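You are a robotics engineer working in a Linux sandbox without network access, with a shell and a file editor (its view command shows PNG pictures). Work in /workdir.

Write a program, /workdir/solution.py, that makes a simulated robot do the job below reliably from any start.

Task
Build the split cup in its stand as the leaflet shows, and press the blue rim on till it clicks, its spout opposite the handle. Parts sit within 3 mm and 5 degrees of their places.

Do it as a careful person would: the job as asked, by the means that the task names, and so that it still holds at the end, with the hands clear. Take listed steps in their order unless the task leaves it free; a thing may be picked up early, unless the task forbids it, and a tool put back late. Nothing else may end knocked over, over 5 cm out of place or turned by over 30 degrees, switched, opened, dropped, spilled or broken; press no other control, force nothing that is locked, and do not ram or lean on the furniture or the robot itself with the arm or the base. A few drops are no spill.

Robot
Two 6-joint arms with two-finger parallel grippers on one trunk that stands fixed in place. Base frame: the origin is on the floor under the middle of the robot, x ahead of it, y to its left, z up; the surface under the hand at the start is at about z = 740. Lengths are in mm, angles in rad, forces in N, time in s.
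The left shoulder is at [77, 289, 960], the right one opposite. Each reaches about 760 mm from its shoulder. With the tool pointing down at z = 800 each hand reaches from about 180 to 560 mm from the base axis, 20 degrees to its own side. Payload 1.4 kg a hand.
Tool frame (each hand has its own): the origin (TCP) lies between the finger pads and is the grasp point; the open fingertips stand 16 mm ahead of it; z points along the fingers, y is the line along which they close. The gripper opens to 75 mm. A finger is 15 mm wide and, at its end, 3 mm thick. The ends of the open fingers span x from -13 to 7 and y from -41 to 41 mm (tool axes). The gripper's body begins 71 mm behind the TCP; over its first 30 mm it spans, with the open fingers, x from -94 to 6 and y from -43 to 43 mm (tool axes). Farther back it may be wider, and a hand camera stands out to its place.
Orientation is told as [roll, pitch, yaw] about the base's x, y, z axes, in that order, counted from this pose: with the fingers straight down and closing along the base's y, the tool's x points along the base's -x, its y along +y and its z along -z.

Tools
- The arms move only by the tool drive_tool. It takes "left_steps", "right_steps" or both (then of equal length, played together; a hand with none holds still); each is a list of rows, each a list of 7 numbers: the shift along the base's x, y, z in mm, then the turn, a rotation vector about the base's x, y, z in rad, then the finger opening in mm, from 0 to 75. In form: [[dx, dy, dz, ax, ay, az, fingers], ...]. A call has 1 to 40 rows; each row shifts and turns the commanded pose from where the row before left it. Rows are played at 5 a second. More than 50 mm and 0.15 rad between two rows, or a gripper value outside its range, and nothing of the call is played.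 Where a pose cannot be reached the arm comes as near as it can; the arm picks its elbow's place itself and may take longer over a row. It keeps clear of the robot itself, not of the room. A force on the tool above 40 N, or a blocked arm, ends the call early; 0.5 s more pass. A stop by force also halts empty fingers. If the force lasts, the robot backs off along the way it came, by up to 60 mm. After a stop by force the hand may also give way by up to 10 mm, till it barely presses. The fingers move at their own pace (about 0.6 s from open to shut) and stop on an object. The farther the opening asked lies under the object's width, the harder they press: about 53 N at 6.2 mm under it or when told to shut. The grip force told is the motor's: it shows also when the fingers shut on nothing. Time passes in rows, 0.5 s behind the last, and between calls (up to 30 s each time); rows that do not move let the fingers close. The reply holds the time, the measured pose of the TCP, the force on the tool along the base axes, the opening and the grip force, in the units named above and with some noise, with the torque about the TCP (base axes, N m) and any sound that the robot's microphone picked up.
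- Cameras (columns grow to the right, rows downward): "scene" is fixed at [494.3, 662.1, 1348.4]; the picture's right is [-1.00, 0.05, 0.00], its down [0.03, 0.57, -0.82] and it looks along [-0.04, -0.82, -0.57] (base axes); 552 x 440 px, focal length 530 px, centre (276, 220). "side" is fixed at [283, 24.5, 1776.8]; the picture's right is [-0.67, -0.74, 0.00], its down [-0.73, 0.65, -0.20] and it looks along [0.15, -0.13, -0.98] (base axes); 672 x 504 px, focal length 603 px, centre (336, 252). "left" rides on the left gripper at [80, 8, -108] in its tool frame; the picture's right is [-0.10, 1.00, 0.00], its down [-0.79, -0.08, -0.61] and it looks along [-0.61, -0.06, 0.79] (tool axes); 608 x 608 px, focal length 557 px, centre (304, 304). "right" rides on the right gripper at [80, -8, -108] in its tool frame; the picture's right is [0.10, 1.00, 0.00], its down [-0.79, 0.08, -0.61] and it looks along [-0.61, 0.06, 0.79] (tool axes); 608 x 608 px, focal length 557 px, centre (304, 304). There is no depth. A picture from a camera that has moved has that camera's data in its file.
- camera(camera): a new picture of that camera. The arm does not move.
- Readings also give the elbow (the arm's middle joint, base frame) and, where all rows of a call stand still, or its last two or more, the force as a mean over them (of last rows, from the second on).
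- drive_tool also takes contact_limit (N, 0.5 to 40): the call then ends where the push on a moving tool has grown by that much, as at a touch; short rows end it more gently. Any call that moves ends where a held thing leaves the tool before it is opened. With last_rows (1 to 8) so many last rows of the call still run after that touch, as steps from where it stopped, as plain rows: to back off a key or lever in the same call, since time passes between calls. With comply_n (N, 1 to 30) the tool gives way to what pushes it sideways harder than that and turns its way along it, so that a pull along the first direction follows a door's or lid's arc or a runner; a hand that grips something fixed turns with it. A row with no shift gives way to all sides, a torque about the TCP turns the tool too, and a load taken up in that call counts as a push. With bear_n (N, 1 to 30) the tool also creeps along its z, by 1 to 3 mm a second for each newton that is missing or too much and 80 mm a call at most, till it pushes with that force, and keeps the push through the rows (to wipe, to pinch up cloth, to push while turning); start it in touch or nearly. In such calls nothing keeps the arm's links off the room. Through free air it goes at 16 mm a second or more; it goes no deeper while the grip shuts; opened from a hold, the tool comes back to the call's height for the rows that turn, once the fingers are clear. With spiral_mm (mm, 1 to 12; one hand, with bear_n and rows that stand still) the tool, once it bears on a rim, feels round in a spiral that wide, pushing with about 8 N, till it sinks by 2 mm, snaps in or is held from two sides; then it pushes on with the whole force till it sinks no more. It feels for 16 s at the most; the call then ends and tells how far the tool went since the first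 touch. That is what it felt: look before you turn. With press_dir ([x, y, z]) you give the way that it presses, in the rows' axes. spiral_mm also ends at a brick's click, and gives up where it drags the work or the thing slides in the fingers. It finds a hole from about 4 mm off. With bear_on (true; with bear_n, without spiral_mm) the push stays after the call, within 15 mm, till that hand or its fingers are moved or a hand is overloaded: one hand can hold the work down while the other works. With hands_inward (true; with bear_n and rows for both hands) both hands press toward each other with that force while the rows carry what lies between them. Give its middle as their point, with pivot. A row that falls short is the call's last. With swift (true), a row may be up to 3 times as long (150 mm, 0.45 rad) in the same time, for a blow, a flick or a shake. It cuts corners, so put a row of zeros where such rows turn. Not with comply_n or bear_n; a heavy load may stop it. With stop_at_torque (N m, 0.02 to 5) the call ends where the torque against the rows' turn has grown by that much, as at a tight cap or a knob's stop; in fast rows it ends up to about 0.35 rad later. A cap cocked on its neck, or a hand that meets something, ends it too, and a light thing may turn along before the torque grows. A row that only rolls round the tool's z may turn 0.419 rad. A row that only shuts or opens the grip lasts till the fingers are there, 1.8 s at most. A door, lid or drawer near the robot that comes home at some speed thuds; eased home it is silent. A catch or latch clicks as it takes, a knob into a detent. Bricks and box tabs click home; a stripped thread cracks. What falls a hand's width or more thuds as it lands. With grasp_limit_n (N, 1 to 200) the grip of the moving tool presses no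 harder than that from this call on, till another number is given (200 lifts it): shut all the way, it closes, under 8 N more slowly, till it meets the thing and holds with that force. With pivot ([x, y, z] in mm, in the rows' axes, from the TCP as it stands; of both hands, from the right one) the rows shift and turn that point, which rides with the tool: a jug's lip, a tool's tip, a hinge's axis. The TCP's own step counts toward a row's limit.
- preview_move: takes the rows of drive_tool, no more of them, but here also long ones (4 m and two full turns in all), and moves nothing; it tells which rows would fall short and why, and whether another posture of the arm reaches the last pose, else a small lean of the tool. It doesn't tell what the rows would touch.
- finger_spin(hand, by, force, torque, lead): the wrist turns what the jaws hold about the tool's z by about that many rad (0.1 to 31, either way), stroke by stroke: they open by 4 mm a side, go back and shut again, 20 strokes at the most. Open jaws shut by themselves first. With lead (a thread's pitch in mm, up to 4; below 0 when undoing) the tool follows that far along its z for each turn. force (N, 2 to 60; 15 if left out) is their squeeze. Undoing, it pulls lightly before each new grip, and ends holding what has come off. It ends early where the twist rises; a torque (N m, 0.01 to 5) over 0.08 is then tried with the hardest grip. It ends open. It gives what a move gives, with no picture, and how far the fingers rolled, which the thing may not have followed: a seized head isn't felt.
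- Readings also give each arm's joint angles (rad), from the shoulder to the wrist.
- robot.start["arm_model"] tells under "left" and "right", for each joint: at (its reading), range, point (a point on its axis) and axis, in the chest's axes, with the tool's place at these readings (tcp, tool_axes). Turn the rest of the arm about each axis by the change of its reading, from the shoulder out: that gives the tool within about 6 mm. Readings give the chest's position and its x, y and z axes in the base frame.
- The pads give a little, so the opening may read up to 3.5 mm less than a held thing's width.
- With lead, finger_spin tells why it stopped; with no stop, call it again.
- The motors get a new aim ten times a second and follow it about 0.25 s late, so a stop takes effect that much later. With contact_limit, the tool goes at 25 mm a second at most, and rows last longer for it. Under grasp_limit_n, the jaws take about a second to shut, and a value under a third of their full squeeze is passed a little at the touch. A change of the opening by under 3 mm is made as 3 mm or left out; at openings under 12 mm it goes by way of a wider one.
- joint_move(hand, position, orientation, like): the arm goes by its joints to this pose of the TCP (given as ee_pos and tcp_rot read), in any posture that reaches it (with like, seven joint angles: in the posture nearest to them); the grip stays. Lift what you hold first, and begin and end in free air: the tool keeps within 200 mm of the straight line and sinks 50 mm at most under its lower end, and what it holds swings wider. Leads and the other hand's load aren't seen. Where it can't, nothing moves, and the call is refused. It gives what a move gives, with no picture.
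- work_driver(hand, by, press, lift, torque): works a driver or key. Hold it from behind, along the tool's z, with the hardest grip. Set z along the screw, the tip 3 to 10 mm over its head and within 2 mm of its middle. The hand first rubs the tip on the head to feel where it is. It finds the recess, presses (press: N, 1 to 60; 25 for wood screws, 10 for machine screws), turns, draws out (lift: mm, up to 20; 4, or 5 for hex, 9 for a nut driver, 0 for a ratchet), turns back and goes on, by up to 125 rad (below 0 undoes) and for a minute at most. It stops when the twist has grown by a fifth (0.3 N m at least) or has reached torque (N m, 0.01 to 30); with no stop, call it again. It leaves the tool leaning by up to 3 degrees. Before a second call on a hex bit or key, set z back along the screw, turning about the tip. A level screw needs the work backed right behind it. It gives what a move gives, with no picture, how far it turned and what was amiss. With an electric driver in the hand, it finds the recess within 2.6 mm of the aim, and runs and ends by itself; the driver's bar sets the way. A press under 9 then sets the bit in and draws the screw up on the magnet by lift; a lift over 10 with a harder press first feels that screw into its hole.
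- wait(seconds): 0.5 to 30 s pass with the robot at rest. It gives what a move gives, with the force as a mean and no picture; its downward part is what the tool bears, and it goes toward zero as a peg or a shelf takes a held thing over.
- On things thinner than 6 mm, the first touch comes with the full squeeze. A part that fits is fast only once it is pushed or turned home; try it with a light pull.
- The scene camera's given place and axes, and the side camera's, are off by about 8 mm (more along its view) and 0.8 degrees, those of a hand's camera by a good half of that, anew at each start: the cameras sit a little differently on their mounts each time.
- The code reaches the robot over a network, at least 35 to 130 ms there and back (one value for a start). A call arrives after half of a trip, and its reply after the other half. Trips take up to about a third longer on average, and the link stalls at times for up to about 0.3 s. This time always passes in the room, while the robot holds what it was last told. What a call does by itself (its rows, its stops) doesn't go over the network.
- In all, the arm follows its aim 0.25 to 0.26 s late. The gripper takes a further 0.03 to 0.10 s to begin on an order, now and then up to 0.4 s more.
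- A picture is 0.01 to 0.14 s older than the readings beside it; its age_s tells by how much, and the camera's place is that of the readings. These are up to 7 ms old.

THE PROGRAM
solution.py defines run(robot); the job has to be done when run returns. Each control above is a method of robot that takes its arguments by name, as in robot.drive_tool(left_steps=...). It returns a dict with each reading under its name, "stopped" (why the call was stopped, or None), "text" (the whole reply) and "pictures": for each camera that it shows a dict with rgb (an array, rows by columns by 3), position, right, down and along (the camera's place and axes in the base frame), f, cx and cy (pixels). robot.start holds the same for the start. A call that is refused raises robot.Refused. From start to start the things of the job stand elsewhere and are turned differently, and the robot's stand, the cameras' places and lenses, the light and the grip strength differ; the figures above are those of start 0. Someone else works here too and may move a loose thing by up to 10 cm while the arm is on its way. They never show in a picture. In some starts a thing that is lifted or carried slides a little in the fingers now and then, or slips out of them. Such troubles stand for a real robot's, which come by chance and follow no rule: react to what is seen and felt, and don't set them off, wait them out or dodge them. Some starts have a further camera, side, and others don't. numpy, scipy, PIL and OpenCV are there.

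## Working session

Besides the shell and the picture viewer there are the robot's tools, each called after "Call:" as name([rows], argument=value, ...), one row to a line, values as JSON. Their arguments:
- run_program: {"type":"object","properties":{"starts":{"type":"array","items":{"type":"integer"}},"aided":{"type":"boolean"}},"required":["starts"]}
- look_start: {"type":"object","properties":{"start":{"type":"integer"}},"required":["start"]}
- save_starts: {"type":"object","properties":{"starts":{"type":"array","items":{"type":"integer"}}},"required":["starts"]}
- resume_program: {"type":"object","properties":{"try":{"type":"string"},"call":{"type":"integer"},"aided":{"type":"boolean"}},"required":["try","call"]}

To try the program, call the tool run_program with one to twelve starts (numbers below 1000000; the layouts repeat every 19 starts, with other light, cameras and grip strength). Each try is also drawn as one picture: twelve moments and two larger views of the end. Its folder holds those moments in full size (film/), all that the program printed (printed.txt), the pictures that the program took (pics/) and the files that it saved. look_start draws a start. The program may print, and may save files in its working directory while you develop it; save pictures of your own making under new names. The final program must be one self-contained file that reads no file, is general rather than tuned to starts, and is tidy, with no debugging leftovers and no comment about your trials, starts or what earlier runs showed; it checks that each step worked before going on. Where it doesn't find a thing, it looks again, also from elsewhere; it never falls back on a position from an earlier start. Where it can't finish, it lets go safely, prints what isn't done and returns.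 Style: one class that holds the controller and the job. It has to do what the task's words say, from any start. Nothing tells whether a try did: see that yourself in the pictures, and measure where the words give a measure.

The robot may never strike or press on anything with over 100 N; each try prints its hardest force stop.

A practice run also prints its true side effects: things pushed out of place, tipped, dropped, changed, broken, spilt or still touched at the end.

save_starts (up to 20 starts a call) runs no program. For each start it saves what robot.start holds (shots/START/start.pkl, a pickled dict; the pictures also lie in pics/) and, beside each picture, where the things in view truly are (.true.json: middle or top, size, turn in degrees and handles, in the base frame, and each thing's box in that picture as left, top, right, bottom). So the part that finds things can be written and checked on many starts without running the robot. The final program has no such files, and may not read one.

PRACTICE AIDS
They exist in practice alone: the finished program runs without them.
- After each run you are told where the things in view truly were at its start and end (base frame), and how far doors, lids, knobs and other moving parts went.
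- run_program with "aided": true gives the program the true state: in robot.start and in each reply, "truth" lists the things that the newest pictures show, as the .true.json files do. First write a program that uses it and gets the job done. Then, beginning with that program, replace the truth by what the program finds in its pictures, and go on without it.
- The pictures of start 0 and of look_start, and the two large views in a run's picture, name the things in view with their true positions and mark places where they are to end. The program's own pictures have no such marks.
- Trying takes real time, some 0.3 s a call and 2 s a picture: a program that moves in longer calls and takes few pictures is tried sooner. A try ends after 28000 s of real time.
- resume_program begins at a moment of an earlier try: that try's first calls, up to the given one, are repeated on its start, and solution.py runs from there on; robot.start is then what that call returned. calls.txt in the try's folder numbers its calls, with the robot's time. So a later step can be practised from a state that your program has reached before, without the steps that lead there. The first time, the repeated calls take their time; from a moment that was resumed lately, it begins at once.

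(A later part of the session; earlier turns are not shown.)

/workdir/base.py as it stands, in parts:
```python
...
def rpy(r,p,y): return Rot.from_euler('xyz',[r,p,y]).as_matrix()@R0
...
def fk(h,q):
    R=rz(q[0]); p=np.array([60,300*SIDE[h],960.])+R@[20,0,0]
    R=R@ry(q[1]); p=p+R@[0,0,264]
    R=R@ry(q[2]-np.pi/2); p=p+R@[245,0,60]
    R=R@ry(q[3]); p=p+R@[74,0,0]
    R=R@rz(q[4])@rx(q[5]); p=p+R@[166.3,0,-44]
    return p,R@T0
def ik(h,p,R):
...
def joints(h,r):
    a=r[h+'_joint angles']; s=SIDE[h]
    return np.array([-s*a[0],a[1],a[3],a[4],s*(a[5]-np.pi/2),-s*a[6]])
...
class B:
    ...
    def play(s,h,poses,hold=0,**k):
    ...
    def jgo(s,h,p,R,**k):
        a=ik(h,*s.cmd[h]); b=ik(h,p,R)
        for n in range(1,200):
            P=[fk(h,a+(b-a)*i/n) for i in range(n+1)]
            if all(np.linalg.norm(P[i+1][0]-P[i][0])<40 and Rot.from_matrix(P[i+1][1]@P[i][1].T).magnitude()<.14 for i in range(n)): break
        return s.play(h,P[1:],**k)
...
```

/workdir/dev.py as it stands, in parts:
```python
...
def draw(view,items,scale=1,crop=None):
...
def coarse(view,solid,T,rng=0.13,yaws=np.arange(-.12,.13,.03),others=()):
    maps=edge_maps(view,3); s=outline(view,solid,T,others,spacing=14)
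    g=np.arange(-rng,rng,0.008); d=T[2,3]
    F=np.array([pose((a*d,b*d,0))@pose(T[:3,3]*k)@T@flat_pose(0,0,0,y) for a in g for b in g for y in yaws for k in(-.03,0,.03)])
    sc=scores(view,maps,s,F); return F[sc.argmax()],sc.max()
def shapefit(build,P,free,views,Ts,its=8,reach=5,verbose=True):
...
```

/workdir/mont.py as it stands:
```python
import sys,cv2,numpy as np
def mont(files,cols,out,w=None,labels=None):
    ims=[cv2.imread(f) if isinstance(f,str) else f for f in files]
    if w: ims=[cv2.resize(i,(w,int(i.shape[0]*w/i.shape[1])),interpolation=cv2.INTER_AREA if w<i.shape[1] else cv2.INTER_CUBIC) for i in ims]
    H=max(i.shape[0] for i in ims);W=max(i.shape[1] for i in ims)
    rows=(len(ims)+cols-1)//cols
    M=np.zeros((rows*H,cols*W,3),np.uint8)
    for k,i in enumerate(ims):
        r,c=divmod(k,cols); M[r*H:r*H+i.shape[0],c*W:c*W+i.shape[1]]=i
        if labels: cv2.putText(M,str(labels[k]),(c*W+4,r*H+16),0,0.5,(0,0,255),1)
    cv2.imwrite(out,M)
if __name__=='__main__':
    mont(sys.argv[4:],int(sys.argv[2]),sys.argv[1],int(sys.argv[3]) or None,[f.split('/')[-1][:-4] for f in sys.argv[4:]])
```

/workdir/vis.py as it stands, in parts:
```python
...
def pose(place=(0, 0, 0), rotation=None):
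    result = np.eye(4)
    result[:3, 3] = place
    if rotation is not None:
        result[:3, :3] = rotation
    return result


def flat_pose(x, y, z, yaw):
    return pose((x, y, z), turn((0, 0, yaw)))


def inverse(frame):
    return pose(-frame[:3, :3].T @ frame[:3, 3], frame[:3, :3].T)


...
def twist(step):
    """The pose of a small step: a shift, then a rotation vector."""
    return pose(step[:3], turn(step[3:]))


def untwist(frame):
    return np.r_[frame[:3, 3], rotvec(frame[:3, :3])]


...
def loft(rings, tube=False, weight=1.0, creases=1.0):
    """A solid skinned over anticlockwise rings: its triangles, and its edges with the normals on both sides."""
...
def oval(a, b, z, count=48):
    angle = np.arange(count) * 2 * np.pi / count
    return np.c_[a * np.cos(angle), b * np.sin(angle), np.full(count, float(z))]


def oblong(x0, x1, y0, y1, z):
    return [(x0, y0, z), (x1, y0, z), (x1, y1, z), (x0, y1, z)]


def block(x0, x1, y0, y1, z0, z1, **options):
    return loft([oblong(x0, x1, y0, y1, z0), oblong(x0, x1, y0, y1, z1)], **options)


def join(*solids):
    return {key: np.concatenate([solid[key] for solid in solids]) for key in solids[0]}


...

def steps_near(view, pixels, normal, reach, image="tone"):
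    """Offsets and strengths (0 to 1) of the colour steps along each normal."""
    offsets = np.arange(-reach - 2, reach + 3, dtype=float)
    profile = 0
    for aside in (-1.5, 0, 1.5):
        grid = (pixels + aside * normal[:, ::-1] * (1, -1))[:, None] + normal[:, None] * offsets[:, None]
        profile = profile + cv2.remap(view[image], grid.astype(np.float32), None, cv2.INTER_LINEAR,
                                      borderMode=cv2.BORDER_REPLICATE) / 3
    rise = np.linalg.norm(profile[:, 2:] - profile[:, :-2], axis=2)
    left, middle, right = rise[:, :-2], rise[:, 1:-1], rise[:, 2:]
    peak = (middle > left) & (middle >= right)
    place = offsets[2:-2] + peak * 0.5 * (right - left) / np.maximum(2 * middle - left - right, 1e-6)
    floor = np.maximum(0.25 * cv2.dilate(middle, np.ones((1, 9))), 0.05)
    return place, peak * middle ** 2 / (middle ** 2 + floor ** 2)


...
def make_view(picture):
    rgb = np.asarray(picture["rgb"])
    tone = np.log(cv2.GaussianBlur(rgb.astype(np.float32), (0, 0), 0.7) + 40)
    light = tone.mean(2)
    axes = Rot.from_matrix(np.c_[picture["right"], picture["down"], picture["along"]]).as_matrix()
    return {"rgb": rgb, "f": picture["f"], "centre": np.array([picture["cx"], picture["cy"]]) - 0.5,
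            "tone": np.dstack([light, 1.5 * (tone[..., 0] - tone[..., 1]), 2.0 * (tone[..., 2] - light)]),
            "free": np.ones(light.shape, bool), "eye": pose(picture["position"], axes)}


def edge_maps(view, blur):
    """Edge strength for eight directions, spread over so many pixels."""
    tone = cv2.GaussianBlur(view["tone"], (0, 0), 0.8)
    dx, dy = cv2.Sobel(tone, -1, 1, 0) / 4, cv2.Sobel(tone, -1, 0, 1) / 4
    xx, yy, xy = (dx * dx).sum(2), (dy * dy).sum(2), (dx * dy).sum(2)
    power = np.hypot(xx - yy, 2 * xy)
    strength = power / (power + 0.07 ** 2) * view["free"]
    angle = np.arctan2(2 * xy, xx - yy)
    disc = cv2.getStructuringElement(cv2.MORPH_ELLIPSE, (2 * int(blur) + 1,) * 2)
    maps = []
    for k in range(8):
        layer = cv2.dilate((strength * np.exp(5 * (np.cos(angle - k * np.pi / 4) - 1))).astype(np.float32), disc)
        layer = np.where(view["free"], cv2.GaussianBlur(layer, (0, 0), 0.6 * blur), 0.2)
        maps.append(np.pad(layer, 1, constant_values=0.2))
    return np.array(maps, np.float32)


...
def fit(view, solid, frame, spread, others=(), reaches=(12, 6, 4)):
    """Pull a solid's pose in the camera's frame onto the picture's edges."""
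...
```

View /workdir/v/a.png

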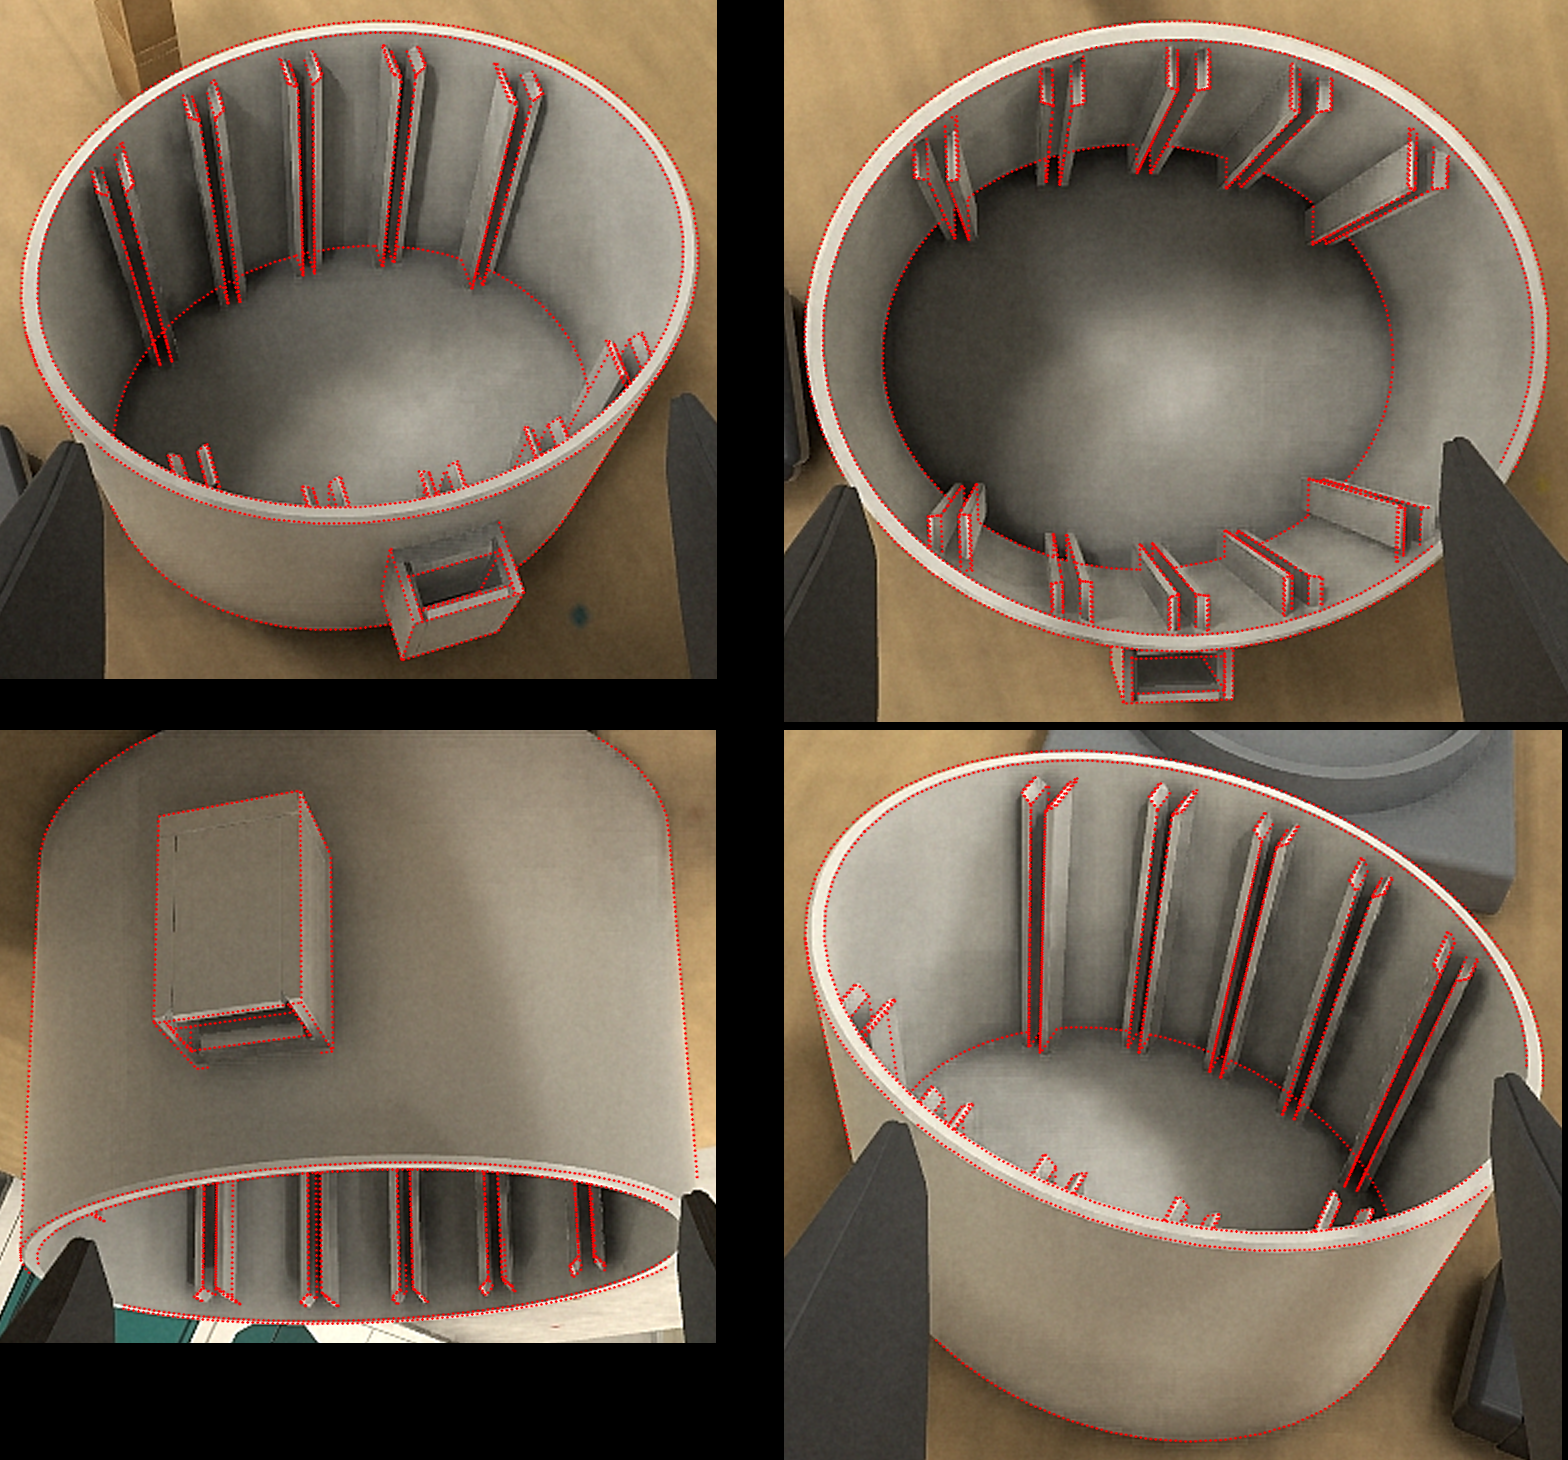

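```bash
cd /workdir; python3 - <<'E'
s=open('vis.py').read()
s=s.replace('''def steps_near(view, pixels, normal, reach, image="tone"):''','''def steps_near(view, pixels, normal, reach):''').replace('view[image]','view["tone"]')
s=s.replace('''    rise = np.linalg.norm(profile[:, 2:] - profile[:, :-2], axis=2)
''','''    rise = np.linalg.norm(profile[:, 2:] - profile[:, :-2], axis=2)
''').replace('''np.ones((1, 9))), 0.05)''','''np.ones((1, 9))), 0.05 * (profile[:, 2:-2, 0] + 40))''')
s=s.replace('''tone = np.log(cv2.GaussianBlur(rgb.astype(np.float32), (0, 0), 0.7) + 40)''','''tone = cv2.GaussianBlur(rgb.astype(np.float32), (0, 0), 0.7)''')
s=s.replace('''power = np.hypot(xx - yy, 2 * xy)''','''power = np.hypot(xx - yy, 2 * xy) / (tone[..., 0] + 40) ** 2''')
s=s.replace("1.5 * (tone[..., 0] - tone[..., 1]), 2.0 * (tone[..., 2] - light)","tone[..., 0] - tone[..., 1], 1.5 * (tone[..., 2] - light)")
open('vis.py','w').write(s)
E
cat > m_rest.py <<'E'
from dev import *
import m_cup
L=pickle.load(open('runs/003_start7/log.pkl','rb'))
def views(ix):
    V=[make_view(L[i][1]) for i in ix]
    A=[l[1]['rgb'].max(2) for l in L if l[0]==L[ix[0]][0]]
    mask=np.percentile(A,85,axis=0)<95; mask=cv2.dilate(cv2.morphologyEx(mask.astype(np.uint8),cv2.MORPH_CLOSE,np.ones((15,15))),np.ones((11,11)))==0
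    for v in V: v['free']=mask
    return V
def go(build,P,V,W,fixed,err=np.zeros(6)):
    S=build(P);Ts=[]
    for v in V:
        T,sc=coarse(v,S,inverse(twist(err))@inverse(v['eye'])@W); T,q,_=fit(v,S,T,[20]*3+[.1]*3,reaches=(16,12,8,6,4)); Ts.append(T); print(round(sc,2),round(q,2),end='; ')
    shapefit(build,P,[k for k in P if k not in fixed],V,Ts,its=12,reach=14)
    for v,T in zip(V,Ts): print(untwist(inverse(v['eye'])@W@inverse(T)))
    return Ts
def stand(P):
    a,b=P['a'],P['b']
    return join(block(-85,85,-72.5,72.5,0,P['h'],creases=.3),loft([oval(a+P['t'],b+P['t'],P['h']),oval(a+P['t'],b+P['t'],P['H']),oval(a+P['c'],b+P['c'],P['H']),oval(a,b,P['h'])],tube=True))
def rim(P):
    a,b,w,h=P['a'],P['b'],P['w'],P['h']
    S=[loft([oval(a,b,0),oval(a,b,h),oval(a-w,b-w,h),oval(a-w,b-w,h-P['t']),oval(a-3,b-3,h-P['t']),oval(a-3,b-3,0)],tube=True)]
    r=lambda dz:[(-P['x0'],P['y0'],P['z0']+dz),(P['x0'],P['y0'],P['z0']+dz),(P['x1'],P['y1'],P['z1']+dz),(-P['x1'],P['y1'],P['z1']+dz)]
    S.append(loft([r(-2),r(0)],weight=.6))
    for s in(-1,1):
        def q(z0,z1,dy):
            p=[(s*(P['x0']-2),P['y0'],z0),(s*P['x0'],P['y0'],z0),(s*P['x1'],P['y1']+dy,z1),(s*(P['x1']-2),P['y1']+dy,z1)]
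            return p if s>0 else p[::-1]
        S.append(loft([q(P['z0'],P['z1'],0),q(P['w0'],P['w1'],P['dy'])],weight=.6))
    return join(*S)
def divider(w,P):
    t=P['t']/2;tw=P['tw'];c=P['c']
    return join(block(-t,t,-w/2,w/2,0,P['h'],creases=0),loft([oblong(-t,t,-tw,tw,P['h']-3),oblong(-t,t,-tw,tw,P['H']-c),oblong(-t,t,-tw+c,tw-c,P['H'])],creases=0))
def handle(P):
    def rb(x0,x1,y0,y1,z0,z1,c):
        def ring(i,z): return [(x0+i+c,y0+i,z),(x1-i-c,y0+i,z),(x1-i,y0+i+c,z),(x1-i,y1-i-c,z),(x1-i-c,y1-i,z),(x0+i+c,y1-i,z),(x0+i,y1-i-c,z),(x0+i,y0+i+c,z)]
        return loft([ring(c,z0),ring(0,z0+c),ring(0,z1-c),ring(c,z1)],creases=0)
    return join(rb(-8,8,-23.5,-23.5+P['g'],-36,36,P['c']),rb(-8,8,-23.5,P['e'],36-P['tb'],36,P['c']),rb(-P['tx'],P['tx'],P['t0'],P['t1'],P['tz'],30,.5))
if __name__=='__main__':
    P,Ts=pickle.load(open('cup.pkl','rb')); V=views(range(2,10)); P.update(rt=1.6,fl=.6,ch=1.5,cw=.3)
    shapefit(m_cup.cup,P,[k for k in P if k not in('a','rt','ch')],V,Ts[:8],its=6,reach=4)
    out=[]
    P=dict(a=69,b=56.5,t=7,c=1,h=16,H=29); V=views([-6,-5,-4]); Ts=go(stand,P,V,flat_pose(505,-35,749,-np.pi/2),['H'])
    out+=[draw(V[i],[(stand(P),Ts[i])],1.5,True) for i in(0,2)]
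    P=dict(a=72,b=59.5,w=12,h=14,t=3,x0=30,y0=46,z0=14,x1=9,y1=86,z1=26,w0=24,w1=31,dy=0); V=views([-10,-9,-8,-7]); Ts=go(rim,P,V,flat_pose(619,-260,749,np.radians(-167))@pose((0,-13.5,0)),['a'])
    out+=[draw(V[i],[(rim(P),Ts[i])],2,True) for i in(1,2,3)]
    P=dict(g=12,e=23.5,tb=10,c=1.5,tx=7.5,t0=17,t1=23,tz=-5); V=views([11,12]); Ts=go(handle,P,V,pose((405,204,757),np.c_[(0,0,-1),(-np.sin(-.05),np.cos(-.05),0),(np.cos(-.05),np.sin(-.05),0)])@twist([0,0,0,.3,0,0]),[],np.array([-9,0,0,0,.062,-.06]))
    out+=[draw(V[i],[(handle(P),Ts[i])],2.2,True) for i in(0,1)]
    mont(out,3,'v/a.png')
E
time python3 m_rest.py
```

```text
sure 0.7398970744624991 {'a': 67.5, 'b': 55.4, 't': 3.01, 'h': 84.17, 'ch': 1.5, 'cw': 0.0, 'floor': 2.88, 'x1': 22.14, 'x2': 44.3, 'gap': 3.7, 'rt': 1.6, 'y0o': 45.59, 'y1o': 42.55, 'y1i': 42.36, 'y2o': 29.44, 'y2i': 29.29, 'rz': 78.36, 'rz2': 80.98, 'fl': 0.06, 'sx': 11.39, 'sy': 70.36, 'sz0': 31.11, 'sz1': 65.18, 'mx': 9.61, 'my0': 68.51, 'my1': 59.86, 'hx': 9.68, 'hy0': 68.44, 'hy1': 59.94, 'sz2': 65.3}
0.5 0.55; 0.57 0.55; 0.35 0.26; sure 0.5977086890588842 {'a': 72.94, 'b': 60.86, 't': 3.47, 'c': -1.66, 'h': 16.11, 'H': 29.0}
[22.534 -4.324 -4.346 -0.07  -0.047  0.031]
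[23.331  7.316 -1.072 -0.031 -0.093  0.025]
[15.777 -0.265 -7.325 -0.05  -0.034  0.067]
0.7 0.58; 0.72 0.58; 0.68 0.62; 0.71 0.54; sure 0.6433803131750336 {'a': 72.0, 'b': 60.41, 'w': 11.42, 'h': 11.71, 't': -2.99, 'x0': 34.93, 'y0': 46.41, 'z0': 12.3, 'x1': 11.87, 'y1': 88.17, 'z1': 28.49, 'w0': 25.51, 'w1': 28.95, 'dy': -4.94}
[  8.648  -3.726 -14.026  -0.07   -0.024   0.031]
[ 14.232   2.5   -13.858  -0.032  -0.061   0.044]
[ 23.09   -0.211 -15.828  -0.037  -0.064   0.077]
[  7.987  -1.696 -15.006  -0.032  -0.044  -0.026]
0.79 0.67; 0.68 0.62; sure 0.7296034936091381 {'g': 13.4, 'e': 23.41, 'tb': 10.24, 'c': -0.2, 'tx': -3.8, 't0': 20.39, 't1': 24.81, 'tz': -8.91}
[-9.002  8.565  1.14   0.001  0.078 -0.044]
[-11.098  -3.505  -0.05   -0.055   0.069  -0.053]
real	0m13.309s
user	0m16.540s
sys	0m0.620s
```

View /workdir/v/a.png

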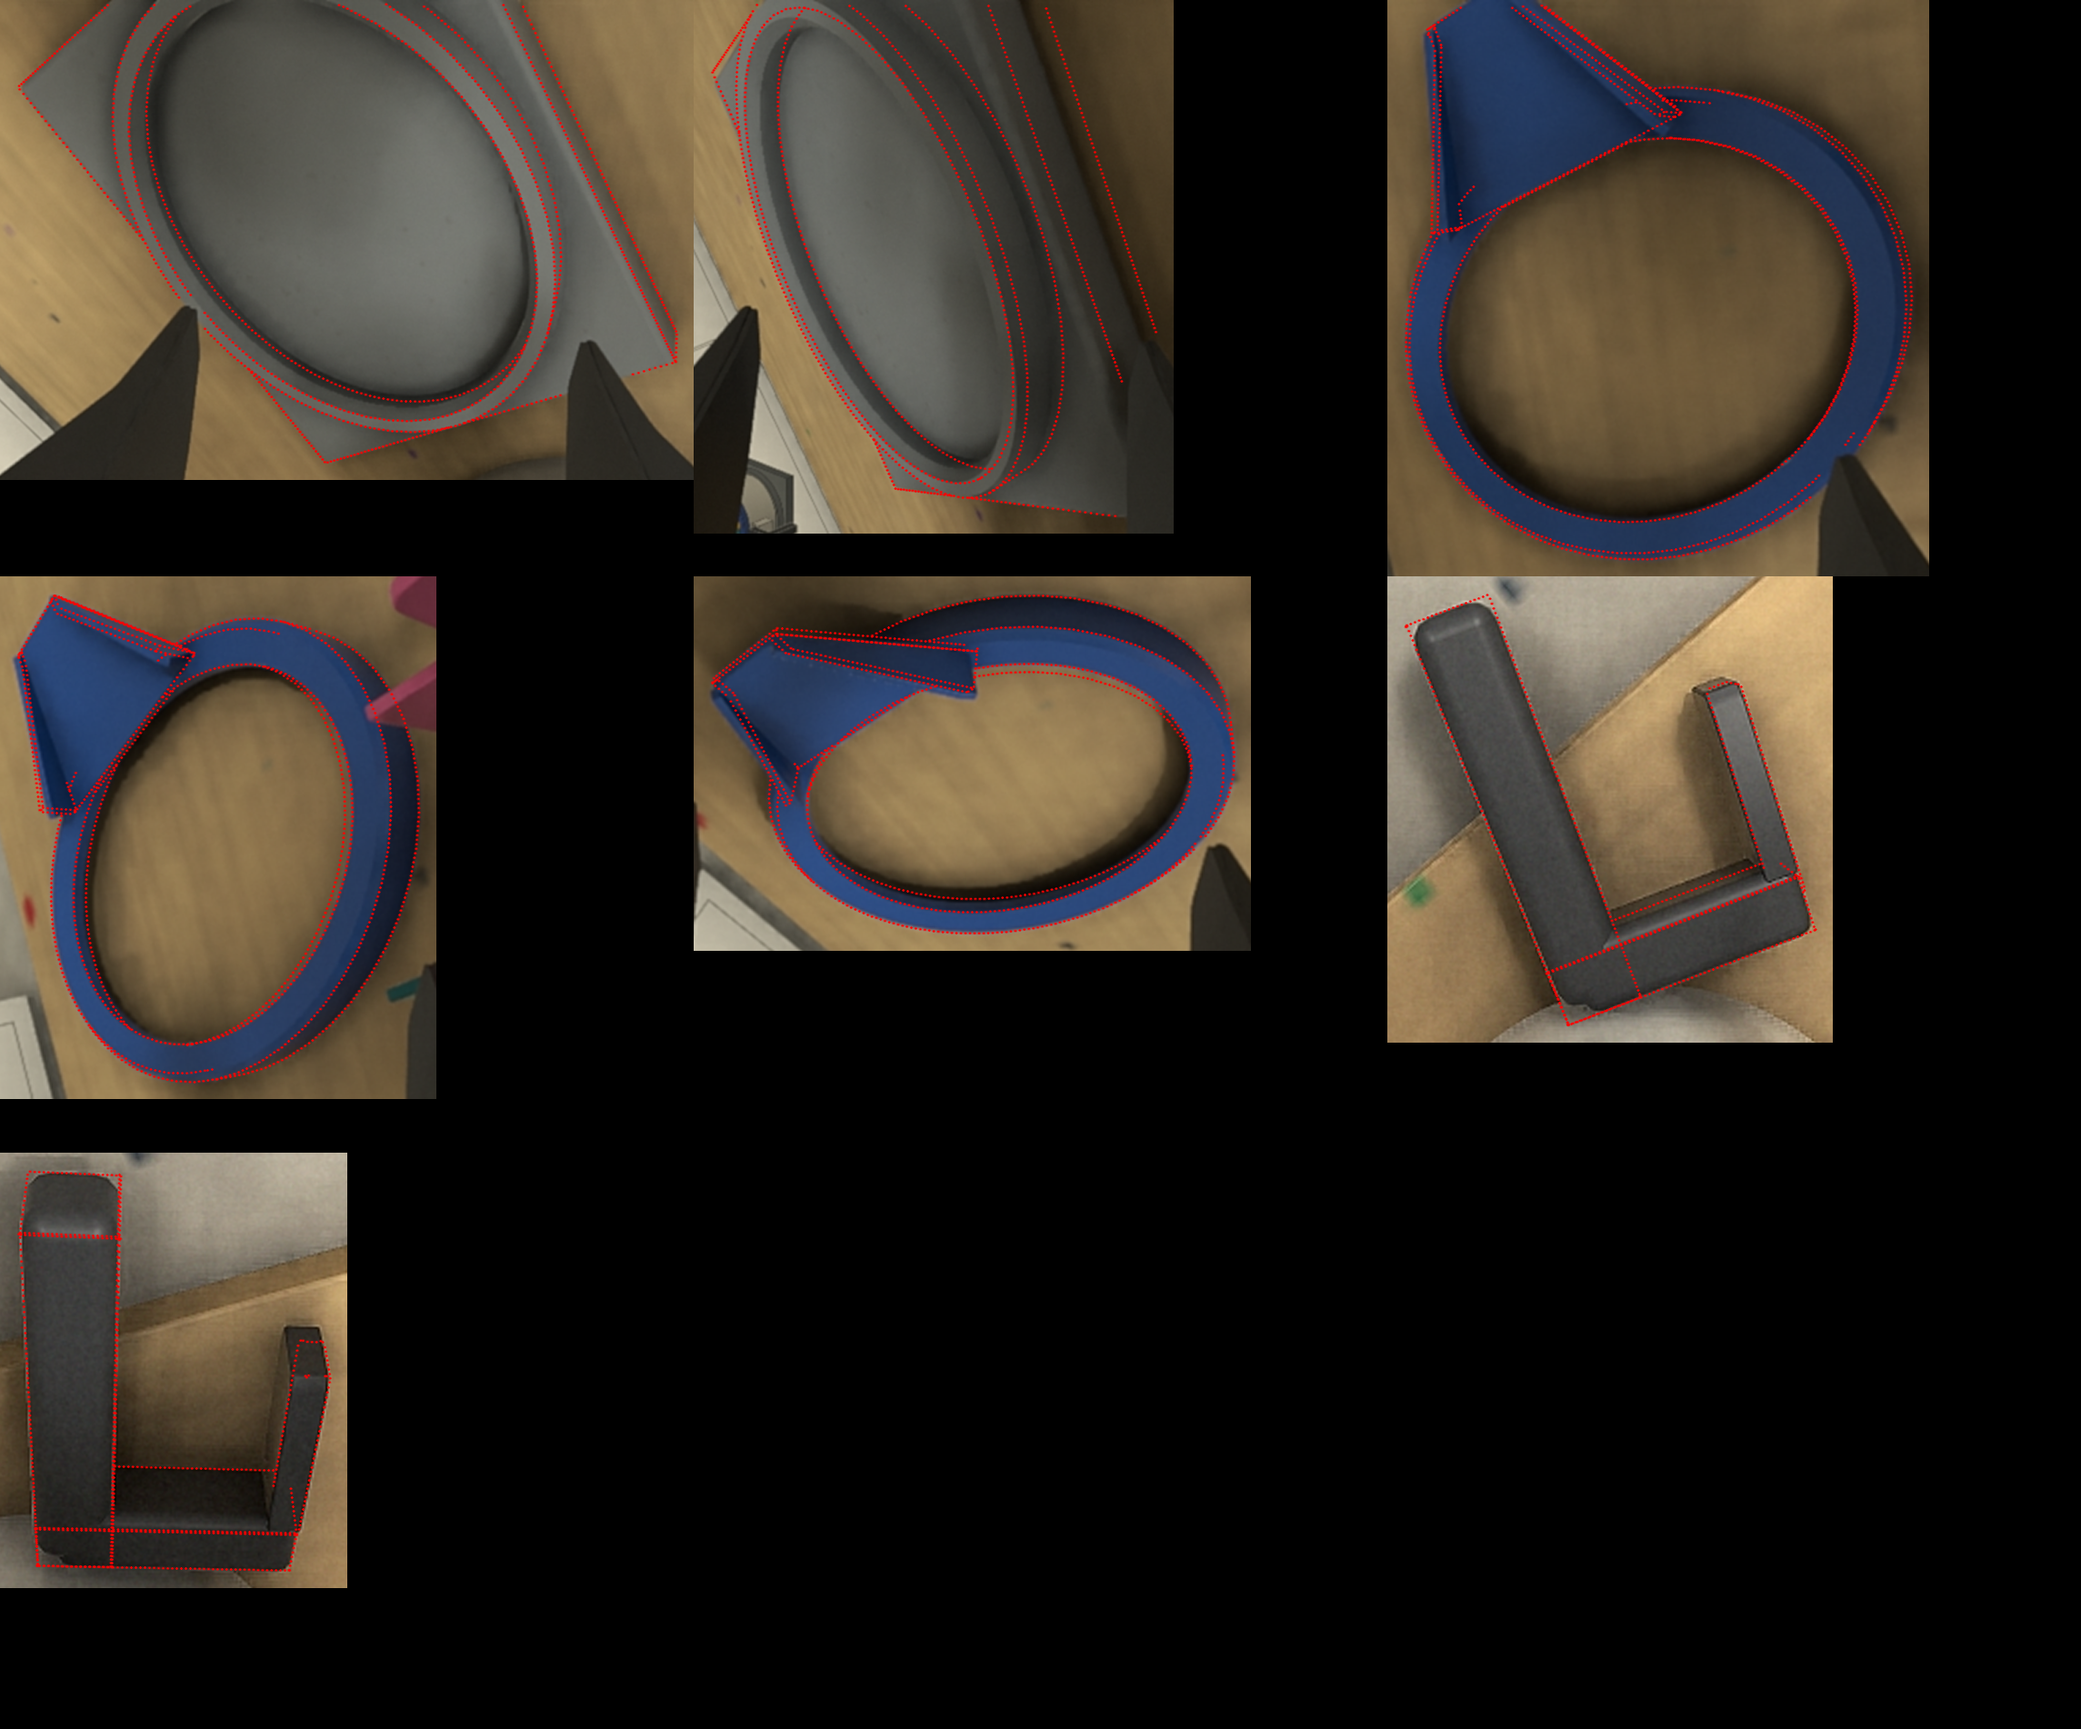

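```bash
cd /workdir; python3 - <<'E'
import pickle,cv2,numpy as np
for s in range(20):
    d=pickle.load(open(f'shots/{s}/start.pkl','rb'));o=[]
    for c in('left','right','scene'):
        g=d['pictures'][c]['rgb'].astype(np.float32).mean(2)
        def gm(x): return np.percentile(np.hypot(cv2.Sobel(x,-1,1,0),cv2.Sobel(x,-1,0,1)),99.7)
        o.append('%s sharp %.2f mean %s'%(c,gm(g)/gm(cv2.GaussianBlur(g,(0,0),2)),d['pictures'][c]['rgb'].mean((0,1)).round()))
    print(s,*o)
E
cat base.py > solution.py; cat >> solution.py <<'E'
def run(robot):
    b=B(robot); h='right'
    p,R=np.array([480,-60,950.]),rpy(0,-.45,0)
    b.jgo(h,p,R); q0=ik(h,p,R); D=[]
    def st(q,hold=0):
        b.play(h,[fk(h,q)],hold=hold); D.append((b.last['time'],q.copy(),ik(h,*b.pose(h)),joints(h,b.last),b.last[h+'_contact_force']))
    for i in range(3): st(q0)
    st(q0,20)
    x=0
    for d,n in((.006,12),(-.006,14),(.002,30),(-.03,3),(.03,3)):
        for i in range(n):
            x+=d; st(q0+x*np.array([1,1,-1,1,1,1]))
        st(q0+x*np.array([1,1,-1,1,1,1]),10)
    pickle.dump(D,open('D.pkl','wb'))
    print(' '*3000)
E
```

```text
0 left sharp 2.79 mean [145. 131. 110.] right sharp 2.81 mean [163. 153. 132.] scene sharp 2.72 mean [170. 161. 140.]
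1 left sharp 1.95 mean [139. 126. 103.] right sharp 2.03 mean [127. 118. 101.] scene sharp 2.71 mean [130. 119. 101.]
2 left sharp 2.43 mean [168. 154. 129.] right sharp 2.21 mean [158. 147. 130.] scene sharp 3.53 mean [151. 140. 122.]
3 left sharp 2.01 mean [155. 137. 115.] right sharp 2.35 mean [155. 140. 117.] scene sharp 2.93 mean [157. 149. 132.]
4 left sharp 2.98 mean [132. 120. 102.] right sharp 2.20 mean [161. 155. 135.] scene sharp 2.90 mean [155. 149. 129.]
5 left sharp 2.51 mean [123. 111.  95.] right sharp 2.22 mean [138. 126. 111.] scene sharp 3.55 mean [127. 117. 103.]
6 left sharp 2.32 mean [137. 129. 112.] right sharp 1.93 mean [170. 160. 134.] scene sharp 2.84 mean [170. 164. 140.]
7 left sharp 2.85 mean [137. 126. 107.] right sharp 2.12 mean [122. 115.  97.] scene sharp 2.71 mean [139. 128. 107.]
8 left sharp 2.28 mean [133. 119. 101.] right sharp 2.06 mean [140. 130. 116.] scene sharp 2.94 mean [145. 131. 117.]
9 left sharp 2.38 mean [129. 118. 102.] right sharp 2.64 mean [134. 120. 101.] scene sharp 3.45 mean [144. 128. 108.]
10 left sharp 2.41 mean [154. 135. 108.] right sharp 2.25 mean [179. 170. 148.] scene sharp 3.31 mean [157. 150. 131.]
11 left sharp 2.27 mean [166. 156. 138.] right sharp 2.27 mean [143. 135. 123.] scene sharp 3.08 mean [185. 161. 140.]
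12 left sharp 2.10 mean [159. 142. 120.] right sharp 2.43 mean [126. 112.  95.] scene sharp 2.89 mean [135. 107.  87.]
13 left sharp 2.32 mean [168. 151. 126.] right sharp 2.20 mean [168. 147. 120.] scene sharp 3.16 mean [162. 147. 123.]
14 left sharp 2.58 mean [171. 160. 144.] right sharp 1.94 mean [152. 146. 134.] scene sharp 2.98 mean [135. 130. 122.]
15 left sharp 2.65 mean [139. 127. 107.] right sharp 2.28 mean [147. 140. 123.] scene sharp 2.70 mean [128. 128. 114.]
16 left sharp 2.74 mean [146. 138. 121.] right sharp 1.82 mean [160. 148. 128.] scene sharp 3.11 mean [152. 147. 136.]
17 left sharp 2.30 mean [143. 139. 126.] right sharp 2.19 mean [142. 140. 128.] scene sharp 2.52 mean [159. 151. 136.]
18 left sharp 2.62 mean [162. 147. 120.] right sharp 2.39 mean [141. 132. 108.] scene sharp 3.06 mean [152. 136. 112.]
19 left sharp 3.04 mean [170. 143. 110.] right sharp 2.00 mean [155. 139. 114.] scene sharp 2.57 mean [173. 154. 125.]
```

Call:
run_program(starts=[7], aided=true)

```text
start 7: the program ran to its end; ended at 73 s after 72 calls; force stops 0; side effects: none; picture: runs/004_start7/film.png
truly, at the start (base frame, mm): split cup middle [520.0, 172.0, 791.0], turned -15.0 degrees; wide divider middle [470.0, -305.0, 801.0], turned -90.0 degrees; medium divider middle [470.0, -185.0, 801.0], turned -90.0 degrees; medium divider middle [470.0, -345.0, 801.0], turned -90.0 degrees; narrow divider middle [470.0, -267.0, 801.0], turned -90.0 degrees; narrow divider middle [470.0, -227.0, 801.0], turned -90.0 degrees; cup handle middle [405.0, 204.0, 757.0], turned 33.0 degrees; spout rim middle [619.0, -260.0, 765.0], turned -167.0 degrees; cup stand middle [505.0, -35.0, 763.0], turned -90.0 degrees; split cup board middle [555.0,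 -35.0, 777.0], turned -90.0 degrees
truly, at the end (base frame, mm): split cup middle [520.0, 172.0, 791.0], turned -15.0 degrees; wide divider middle [470.0, -305.0, 801.0], turned -90.0 degrees; medium divider middle [470.0, -185.0, 801.0], turned -90.0 degrees; medium divider middle [470.0, -345.0, 801.0], turned -90.0 degrees; narrow divider middle [470.0, -267.0, 801.0], turned -90.0 degrees; narrow divider middle [470.0, -227.0, 801.0], turned -90.0 degrees; cup handle middle [405.0, 204.0, 757.0], turned 33.0 degrees; spout rim middle [619.0, -260.0, 765.0], turned -167.0 degrees; cup stand middle [505.0, -35.0, 763.0], turned -90.0 degrees; split cup board middle [555.0, -35.0, 777.0], turned -90.0 degrees; split cup leaflet middle [830.0, -35.0, 873.0], turned -90.0 degrees
```

```bash
cd /workdir; python3 - <<'E'
import pickle,numpy as np
np.set_printoptions(precision=1,suppress=True,linewidth=200)
D=pickle.load(open('runs/004_start7/D.pkl','rb'));q0=D[0][1];s=np.array([1,1,-1,1,1,1]);print(q0)
for t,q,m,j,F in D: print('%5.1f %4.0f'%(t,(q-q0)[0]*1e3),' '.join('%.1f'%x for x in (m-q0)*s*1e3),'|',*np.round(F).astype(int))
E
```

```text
[ 0.6  0.6  1.1  1.  -0.2  0.5]
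  4.6    0 2.0 -19.9 -17.8 15.7 11.2 -10.6 | -8 -5 -3
  5.3    0 1.9 -19.5 -17.2 15.9 11.2 -10.7 | -8 -6 -3
  6.1    0 1.9 -19.5 -17.2 15.9 11.2 -10.7 | -8 -5 -3
 10.9    0 1.5 -19.4 -17.4 12.9 11.8 -10.7 | -7 -5 -2
 11.6    6 3.7 -16.8 -13.2 16.2 12.8 -8.3 | -10 -6 -3
 12.4   12 6.9 -11.5 -12.1 15.5 10.9 1.7 | -9 -6 -3
 13.2   18 11.1 -8.2 -8.6 15.8 12.6 7.4 | -8 -6 -2
 13.9   24 17.6 5.9 10.0 20.6 14.0 16.1 | -8 -7 -4
 14.9   30 26.1 4.3 7.0 18.1 17.7 20.9 | -9 -8 -4
 15.7   36 29.4 16.0 19.6 25.7 24.3 28.2 | -9 -8 -4
 16.4   42 37.2 21.4 26.4 31.1 31.2 31.7 | -9 -8 -3
 17.2   48 42.8 22.2 25.8 32.0 34.8 39.2 | -7 -6 -3
 18.0   54 48.4 32.0 35.9 41.8 38.3 48.4 | -9 -7 -4
 18.7   60 53.0 34.0 38.7 44.4 48.6 49.5 | -8 -6 -2
 19.5   66 61.8 44.4 46.3 54.1 52.9 59.5 | -10 -6 -4
 20.3   72 64.3 44.0 45.2 53.6 63.5 60.3 | -9 -8 -3
 23.0   72 64.4 45.3 46.7 54.5 66.2 60.6 | -8 -7 -4
 23.8   66 62.6 47.0 49.6 56.9 64.5 61.0 | -7 -6 -2
 24.6   60 60.1 44.2 44.7 52.8 63.9 59.1 | -5 -4 -3
 25.3   54 59.0 46.5 48.2 55.0 62.6 58.3 | -7 -4 -2
 26.1   48 54.4 44.2 43.7 51.5 58.8 59.2 | 2 2 1
 26.9   42 47.8 44.4 44.9 52.8 55.4 49.3 | 4 3 2
 27.6   36 42.7 42.6 41.4 45.2 48.0 43.3 | 6 5 2
 28.4   30 32.4 42.6 40.7 44.0 47.1 37.3 | 6 6 2
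 29.2   24 29.3 43.0 37.2 39.1 37.7 28.5 | 6 5 2
 29.9   18 23.6 41.9 29.6 30.5 31.4 26.5 | 8 6 2
 30.7   12 15.2 42.9 29.3 29.4 31.3 15.0 | 9 6 3
 31.5    6 10.3 30.4 12.0 14.1 23.0 13.0 | 9 8 3
 32.3    0 5.0 29.0 9.3 11.4 15.5 3.2 | 8 6 3
 33.1   -6 0.9 23.8 6.3 7.9 4.9 1.0 | 8 6 2
 33.9  -12 -9.0 15.0 0.9 3.1 2.6 -7.0 | 9 7 2
 36.6  -12 -9.1 15.6 1.0 2.8 2.2 -6.1 | 10 6 2
 37.4  -10 -8.3 15.4 0.7 2.7 2.3 -6.4 | 8 4 2
 38.2   -8 -7.3 15.7 1.5 3.5 2.0 -5.4 | 6 5 2
 38.9   -6 -5.5 14.8 0.5 3.3 2.0 -5.5 | 8 4 2
 39.7   -4 -4.0 14.3 -0.6 1.7 1.8 -6.3 | 5 3 1
 40.5   -2 -4.0 14.3 -0.6 1.7 1.8 -6.3 | 4 3 1
 41.2    0 -3.3 13.6 -1.7 1.4 1.5 -5.6 | 7 4 1
 42.0    2 -2.3 13.8 -0.5 2.2 1.8 -6.5 | 4 2 0
 42.7    4 -1.7 13.6 -0.9 2.1 1.6 -5.9 | 4 2 1
 43.5    6 0.7 13.1 -1.8 0.8 3.2 -5.8 | 2 1 0
 44.3    8 3.8 12.7 -2.5 0.2 3.9 -3.1 | 2 1 0
 45.0   10 4.4 15.7 2.9 5.0 3.9 -0.2 | -2 -2 -2
 45.8   12 7.8 15.3 2.5 4.2 3.2 4.6 | -3 -3 -3
 46.6   14 9.6 14.8 2.5 4.0 4.2 6.1 | -2 -2 -2
 47.3   16 11.0 14.5 1.6 3.7 3.9 9.2 | -2 -1 -2
 48.1   18 12.5 16.4 5.0 5.7 9.2 10.7 | -4 -3 -2
 48.9   20 12.4 16.7 5.9 7.0 11.9 10.8 | -1 -2 -1
 49.6   22 16.6 15.0 3.0 4.1 10.9 10.5 | -2 -2 -2
 50.4   24 17.8 15.0 3.3 8.9 13.2 16.3 | -6 -5 -4
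 51.2   26 22.4 15.3 7.0 12.1 13.3 20.4 | -7 -6 -4
 52.0   28 24.6 16.6 9.2 15.2 13.5 22.9 | -6 -5 -3
 52.7   30 24.3 15.6 9.1 14.9 19.7 20.6 | -6 -6 -3
 53.5   32 26.8 17.8 12.8 18.3 20.5 21.4 | -7 -6 -3
 54.2   34 29.2 16.2 11.1 18.8 21.3 27.5 | -6 -5 -3
 55.0   36 31.1 16.4 10.9 17.7 22.3 29.0 | -6 -6 -2
 55.9   38 33.2 17.9 25.3 28.3 26.0 32.3 | -6 -5 -2
 56.6   40 35.1 17.0 23.8 26.9 27.3 31.1 | -5 -5 -2
 57.5   42 39.0 17.2 24.6 27.6 26.9 32.0 | -4 -4 -1
 58.3   44 39.4 27.0 34.1 37.7 33.3 38.4 | -9 -7 -4
 59.0   46 40.5 28.5 37.4 41.4 33.9 39.8 | -9 -7 -4
 59.8   48 43.6 27.1 34.3 39.2 34.5 42.6 | -8 -7 -4
 62.6   48 44.5 27.9 35.6 39.8 34.3 43.4 | -6 -6 -3
 63.3   18 25.2 27.6 35.2 37.4 29.1 31.6 | 4 4 1
 64.1  -12 -6.5 21.6 3.9 13.0 -0.3 4.6 | 10 5 3
 64.9  -42 -40.3 -16.2 -28.0 -22.9 -23.0 -30.4 | 8 5 2
 67.6  -42 -39.7 -16.1 -28.4 -24.6 -31.8 -31.8 | 7 6 3
 68.4  -12 -14.4 -16.4 -27.5 -23.1 -27.4 -21.7 | -2 -2 -1
 69.3   18 15.6 -3.0 -3.2 -2.9 4.6 7.2 | -9 -6 -3
 70.1   48 46.0 24.3 24.0 31.0 35.8 39.2 | -9 -8 -3
 72.9   48 45.5 27.6 33.2 38.5 37.2 40.9 | -9 -6 -4
```

```bash
cd /workdir; python3 - <<'E'
from base import *
np.set_printoptions(precision=1,suppress=True,linewidth=200)
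D=pickle.load(open('runs/004_start7/D.pkl','rb'));q0=D[0][1];s=np.array([1,1,-1,1,1,1])
for t,q,m,j,F in D[:62]: print('%4.0f:'%((q-q0)[0]*1e3),' '.join('%.0f'%x for x in (j-q0)*s*1e3),'|',*np.round(fk('right',m)[0]-fk('right',j)[0],1))
E
```

```text
   0: 2 -18 -17 17 11 -10 | 0.1 -0.1 0.8
   0: 2 -18 -16 17 11 -10 | 0.0 -0.2 0.5
   0: 2 -18 -16 17 11 -10 | 0.0 -0.2 0.5
   0: 2 -18 -14 15 11 -10 | -0.2 -0.4 -0.2
   6: 4 -17 -12 17 11 -6 | -0.2 -0.1 -0.4
  12: 7 -11 -10 17 11 1 | -0.1 -0.2 -0.3
  18: 10 -8 -7 17 13 8 | -0.3 0.2 -0.3
  24: 17 4 9 19 15 16 | -0.2 -0.1 -0.6
  30: 26 6 10 21 18 20 | 0.0 -0.1 0.1
  36: 30 17 21 26 24 29 | -0.1 -0.5 0.1
  42: 37 20 24 29 30 32 | -0.2 0.1 0.0
  48: 44 20 23 31 34 39 | 0.5 -0.3 -0.1
  54: 49 32 38 43 39 48 | 0.1 -0.6 -0.5
  60: 52 32 38 45 48 50 | -0.1 0.5 -0.6
  66: 61 44 45 54 53 58 | -0.0 0.4 0.3
  72: 65 44 45 55 64 62 | 0.5 -0.3 0.2
  72: 65 46 47 55 65 62 | 0.1 -0.2 0.3
  66: 63 46 47 55 64 60 | 0.1 -0.1 0.3
  60: 61 46 47 55 64 60 | 0.3 -0.5 0.3
  54: 59 46 47 55 62 60 | 0.2 0.1 0.2
  48: 54 44 44 52 60 58 | 0.0 -0.0 -0.1
  42: 47 43 42 52 55 48 | 0.1 0.5 0.2
  36: 44 43 42 45 48 44 | 0.2 -0.8 0.1
  30: 33 43 40 45 46 37 | 0.4 0.0 0.5
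  24: 30 43 37 40 37 29 | 0.3 -0.2 0.2
  18: 23 41 30 31 32 27 | -0.1 0.0 -0.4
  12: 16 41 28 29 30 16 | 0.2 -0.2 -0.4
   6: 10 32 16 17 24 13 | -0.2 -0.2 -0.3
   0: 5 30 12 14 15 4 | -0.0 -0.1 -0.1
  -6: 0 25 9 10 4 2 | -0.4 0.3 -0.1
 -12: -9 15 0 3 3 -6 | 0.2 -0.1 0.3
 -12: -9 15 -2 1 3 -6 | 0.3 -0.1 0.6
 -10: -9 15 -2 1 1 -6 | -0.1 0.4 0.6
  -8: -7 15 0 1 1 -6 | -0.2 -0.2 0.1
  -6: -5 13 -2 1 1 -6 | 0.0 -0.2 -0.1
  -4: -5 13 -2 1 1 -6 | -0.2 0.4 -0.1
  -2: -5 15 0 1 3 -6 | -0.4 -0.1 0.2
   0: -3 13 -2 1 3 -6 | 0.2 -0.5 -0.1
   2: -3 13 -2 1 3 -6 | -0.0 0.0 0.1
   4: -2 13 0 3 3 -6 | 0.0 -0.2 -0.4
   6: 0 13 0 3 3 -5 | -0.1 0.2 -0.4
   8: 4 13 0 3 3 -1 | 0.1 -0.1 -0.4
  10: 4 15 2 5 4 1 | 0.1 0.1 0.0
  12: 7 15 3 5 4 4 | -0.1 0.2 -0.2
  14: 9 15 2 3 4 6 | -0.3 0.1 0.2
  16: 10 15 2 3 4 9 | -0.5 0.2 0.1
  18: 12 15 3 5 10 11 | 0.2 0.1 0.0
  20: 12 15 2 5 11 11 | 0.1 0.4 0.3
  22: 16 15 3 5 11 11 | 0.0 0.2 0.1
  24: 17 15 5 10 13 16 | -0.3 0.2 -0.4
  26: 23 17 9 14 13 20 | 0.1 -0.3 0.3
  28: 24 17 7 14 13 22 | -0.0 0.3 0.8
  30: 24 17 10 17 20 22 | 0.2 0.0 0.6
  32: 26 17 10 17 20 22 | 0.0 0.4 0.5
  34: 28 17 10 19 24 27 | 0.2 0.2 0.8
  36: 31 17 10 19 24 29 | 0.6 -0.0 0.7
  38: 33 18 24 29 25 34 | 0.2 0.3 0.5
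  40: 35 17 24 29 27 32 | 0.3 0.2 0.1
  42: 38 17 24 29 27 34 | 0.1 0.4 0.2
  44: 38 27 35 40 34 37 | -0.0 0.6 -0.1
  46: 40 29 37 41 34 39 | -0.1 0.1 0.4
  48: 44 29 37 41 34 43 | -0.1 -0.3 0.2
```

```bash
cd /workdir
cat > m_arm.py <<'E'
from dev import *
import base as B
from scipy.optimize import least_squares
L=pickle.load(open('runs/003_start7/log.pkl','rb'))[2:10]
P,Ts=pickle.load(open('cup.pkl','rb'));h='left'
Q=[B.ik(h,l[2][h+'_ee_pos'],B.rpy(*l[2][h+'_tcp_rot'])) for l in L]
C=[inverse(pose(*B.fk(h,q)))@make_view(l[1])['eye'] for q,l in zip(Q,L)]
for c in C: print(untwist(c))
C0=twist(np.mean([untwist(c) for c in C],0)); print(C0)
def res(x,Q):
    W=flat_pose(520+x[12],172+x[13],749,np.radians(-15)+x[14])@pose((0,7.5,0)); r=[]
    for q,T in zip(Q,Ts):
        E=pose(*B.fk(h,q+x[:6]))@C0@twist(x[6:12])
        r.append(untwist(inverse(W@pose((0,0,80)))@E@T@pose((0,0,80)))*[1,1,1,200,200,200])
    return np.r_[np.ravel(r),x/([.05]*6+[4]*3+[.008]*3+[.3,.3,.005])]
Q2=[(lambda T:B.ik(h,T[:3,3],T[:3,:3]))(make_view(l[1])['eye']@inverse(C0)) for l in L]
for QQ in(Q,Q2):
    s=least_squares(res,np.zeros(15),args=(QQ,)); print(s.x); print(s.fun[:48].reshape(-1,6).round(1))
E
python3 m_arm.py
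```

```text
[  80.973    7.708 -107.275   -0.497   -0.545    1.603]
[  80.476    7.496 -106.989   -0.497   -0.549    1.603]
[  79.23     6.521 -107.315   -0.496   -0.544    1.602]
[  80.014    6.663 -106.761   -0.498   -0.548    1.601]
[  78.502    7.359 -107.236   -0.495   -0.546    1.602]
[  80.172    8.156 -106.927   -0.499   -0.546    1.599]
[  81.       8.432 -106.932   -0.498   -0.549    1.603]
[  78.923    8.234 -108.361   -0.496   -0.547    1.6  ]
[[  -0.097   -0.787   -0.609   79.911]
 [   0.995   -0.077   -0.059    7.571]
 [  -0.001   -0.612    0.791 -107.224]
 [   0.       0.       0.       1.   ]]
[-0.001 -0.019  0.042 -0.04   0.01  -0.071  1.507  0.097 -1.68   0.001  0.003 -0.001  0.128 -0.009 -0.003]
[[ 1.  -1.2  0.1 -0.4 -0.4 -0.6]
 [ 1.1 -0.4 -0.2 -0.2 -0.8  0. ]
 [-0.6  0.3  0.5 -0.1  1.4 -0.6]
 [ 0.1  1.1  0.6 -0.4  0.  -0. ]
 [-0.2 -1.5  0.9  0.2  1.7 -1.3]
 [ 1.2  1.   0.1 -2.1 -0.4  0.1]
 [-0.9  1.  -1.4 -0.4 -0.6  1. ]
 [-0.3 -0.1 -0.2 -0.9  1.5  0.8]]
[-0.002 -0.017  0.035 -0.035  0.01  -0.071  1.434 -0.438 -1.192  0.001  0.003 -0.001  0.092  0.012 -0.005]
[[ 0.6 -0.5  0.3  0.  -0.4 -0.7]
 [ 0.9 -0.9 -0.3 -0.5 -0.9 -0.4]
 [-0.4  0.3  0.6  0.3  1.1 -0.8]
 [-0.2  0.8  0.3 -0.7  0.   0. ]
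 [ 0.  -1.6  0.8  0.5  1.6 -1.5]
 [ 1.   0.9  0.  -2.  -0.8  0.6]
 [-0.6  1.2 -1.4 -0.4 -0.8  0.6]
 [-0.3  0.2 -0.2 -0.9  1.5  1.2]]
```

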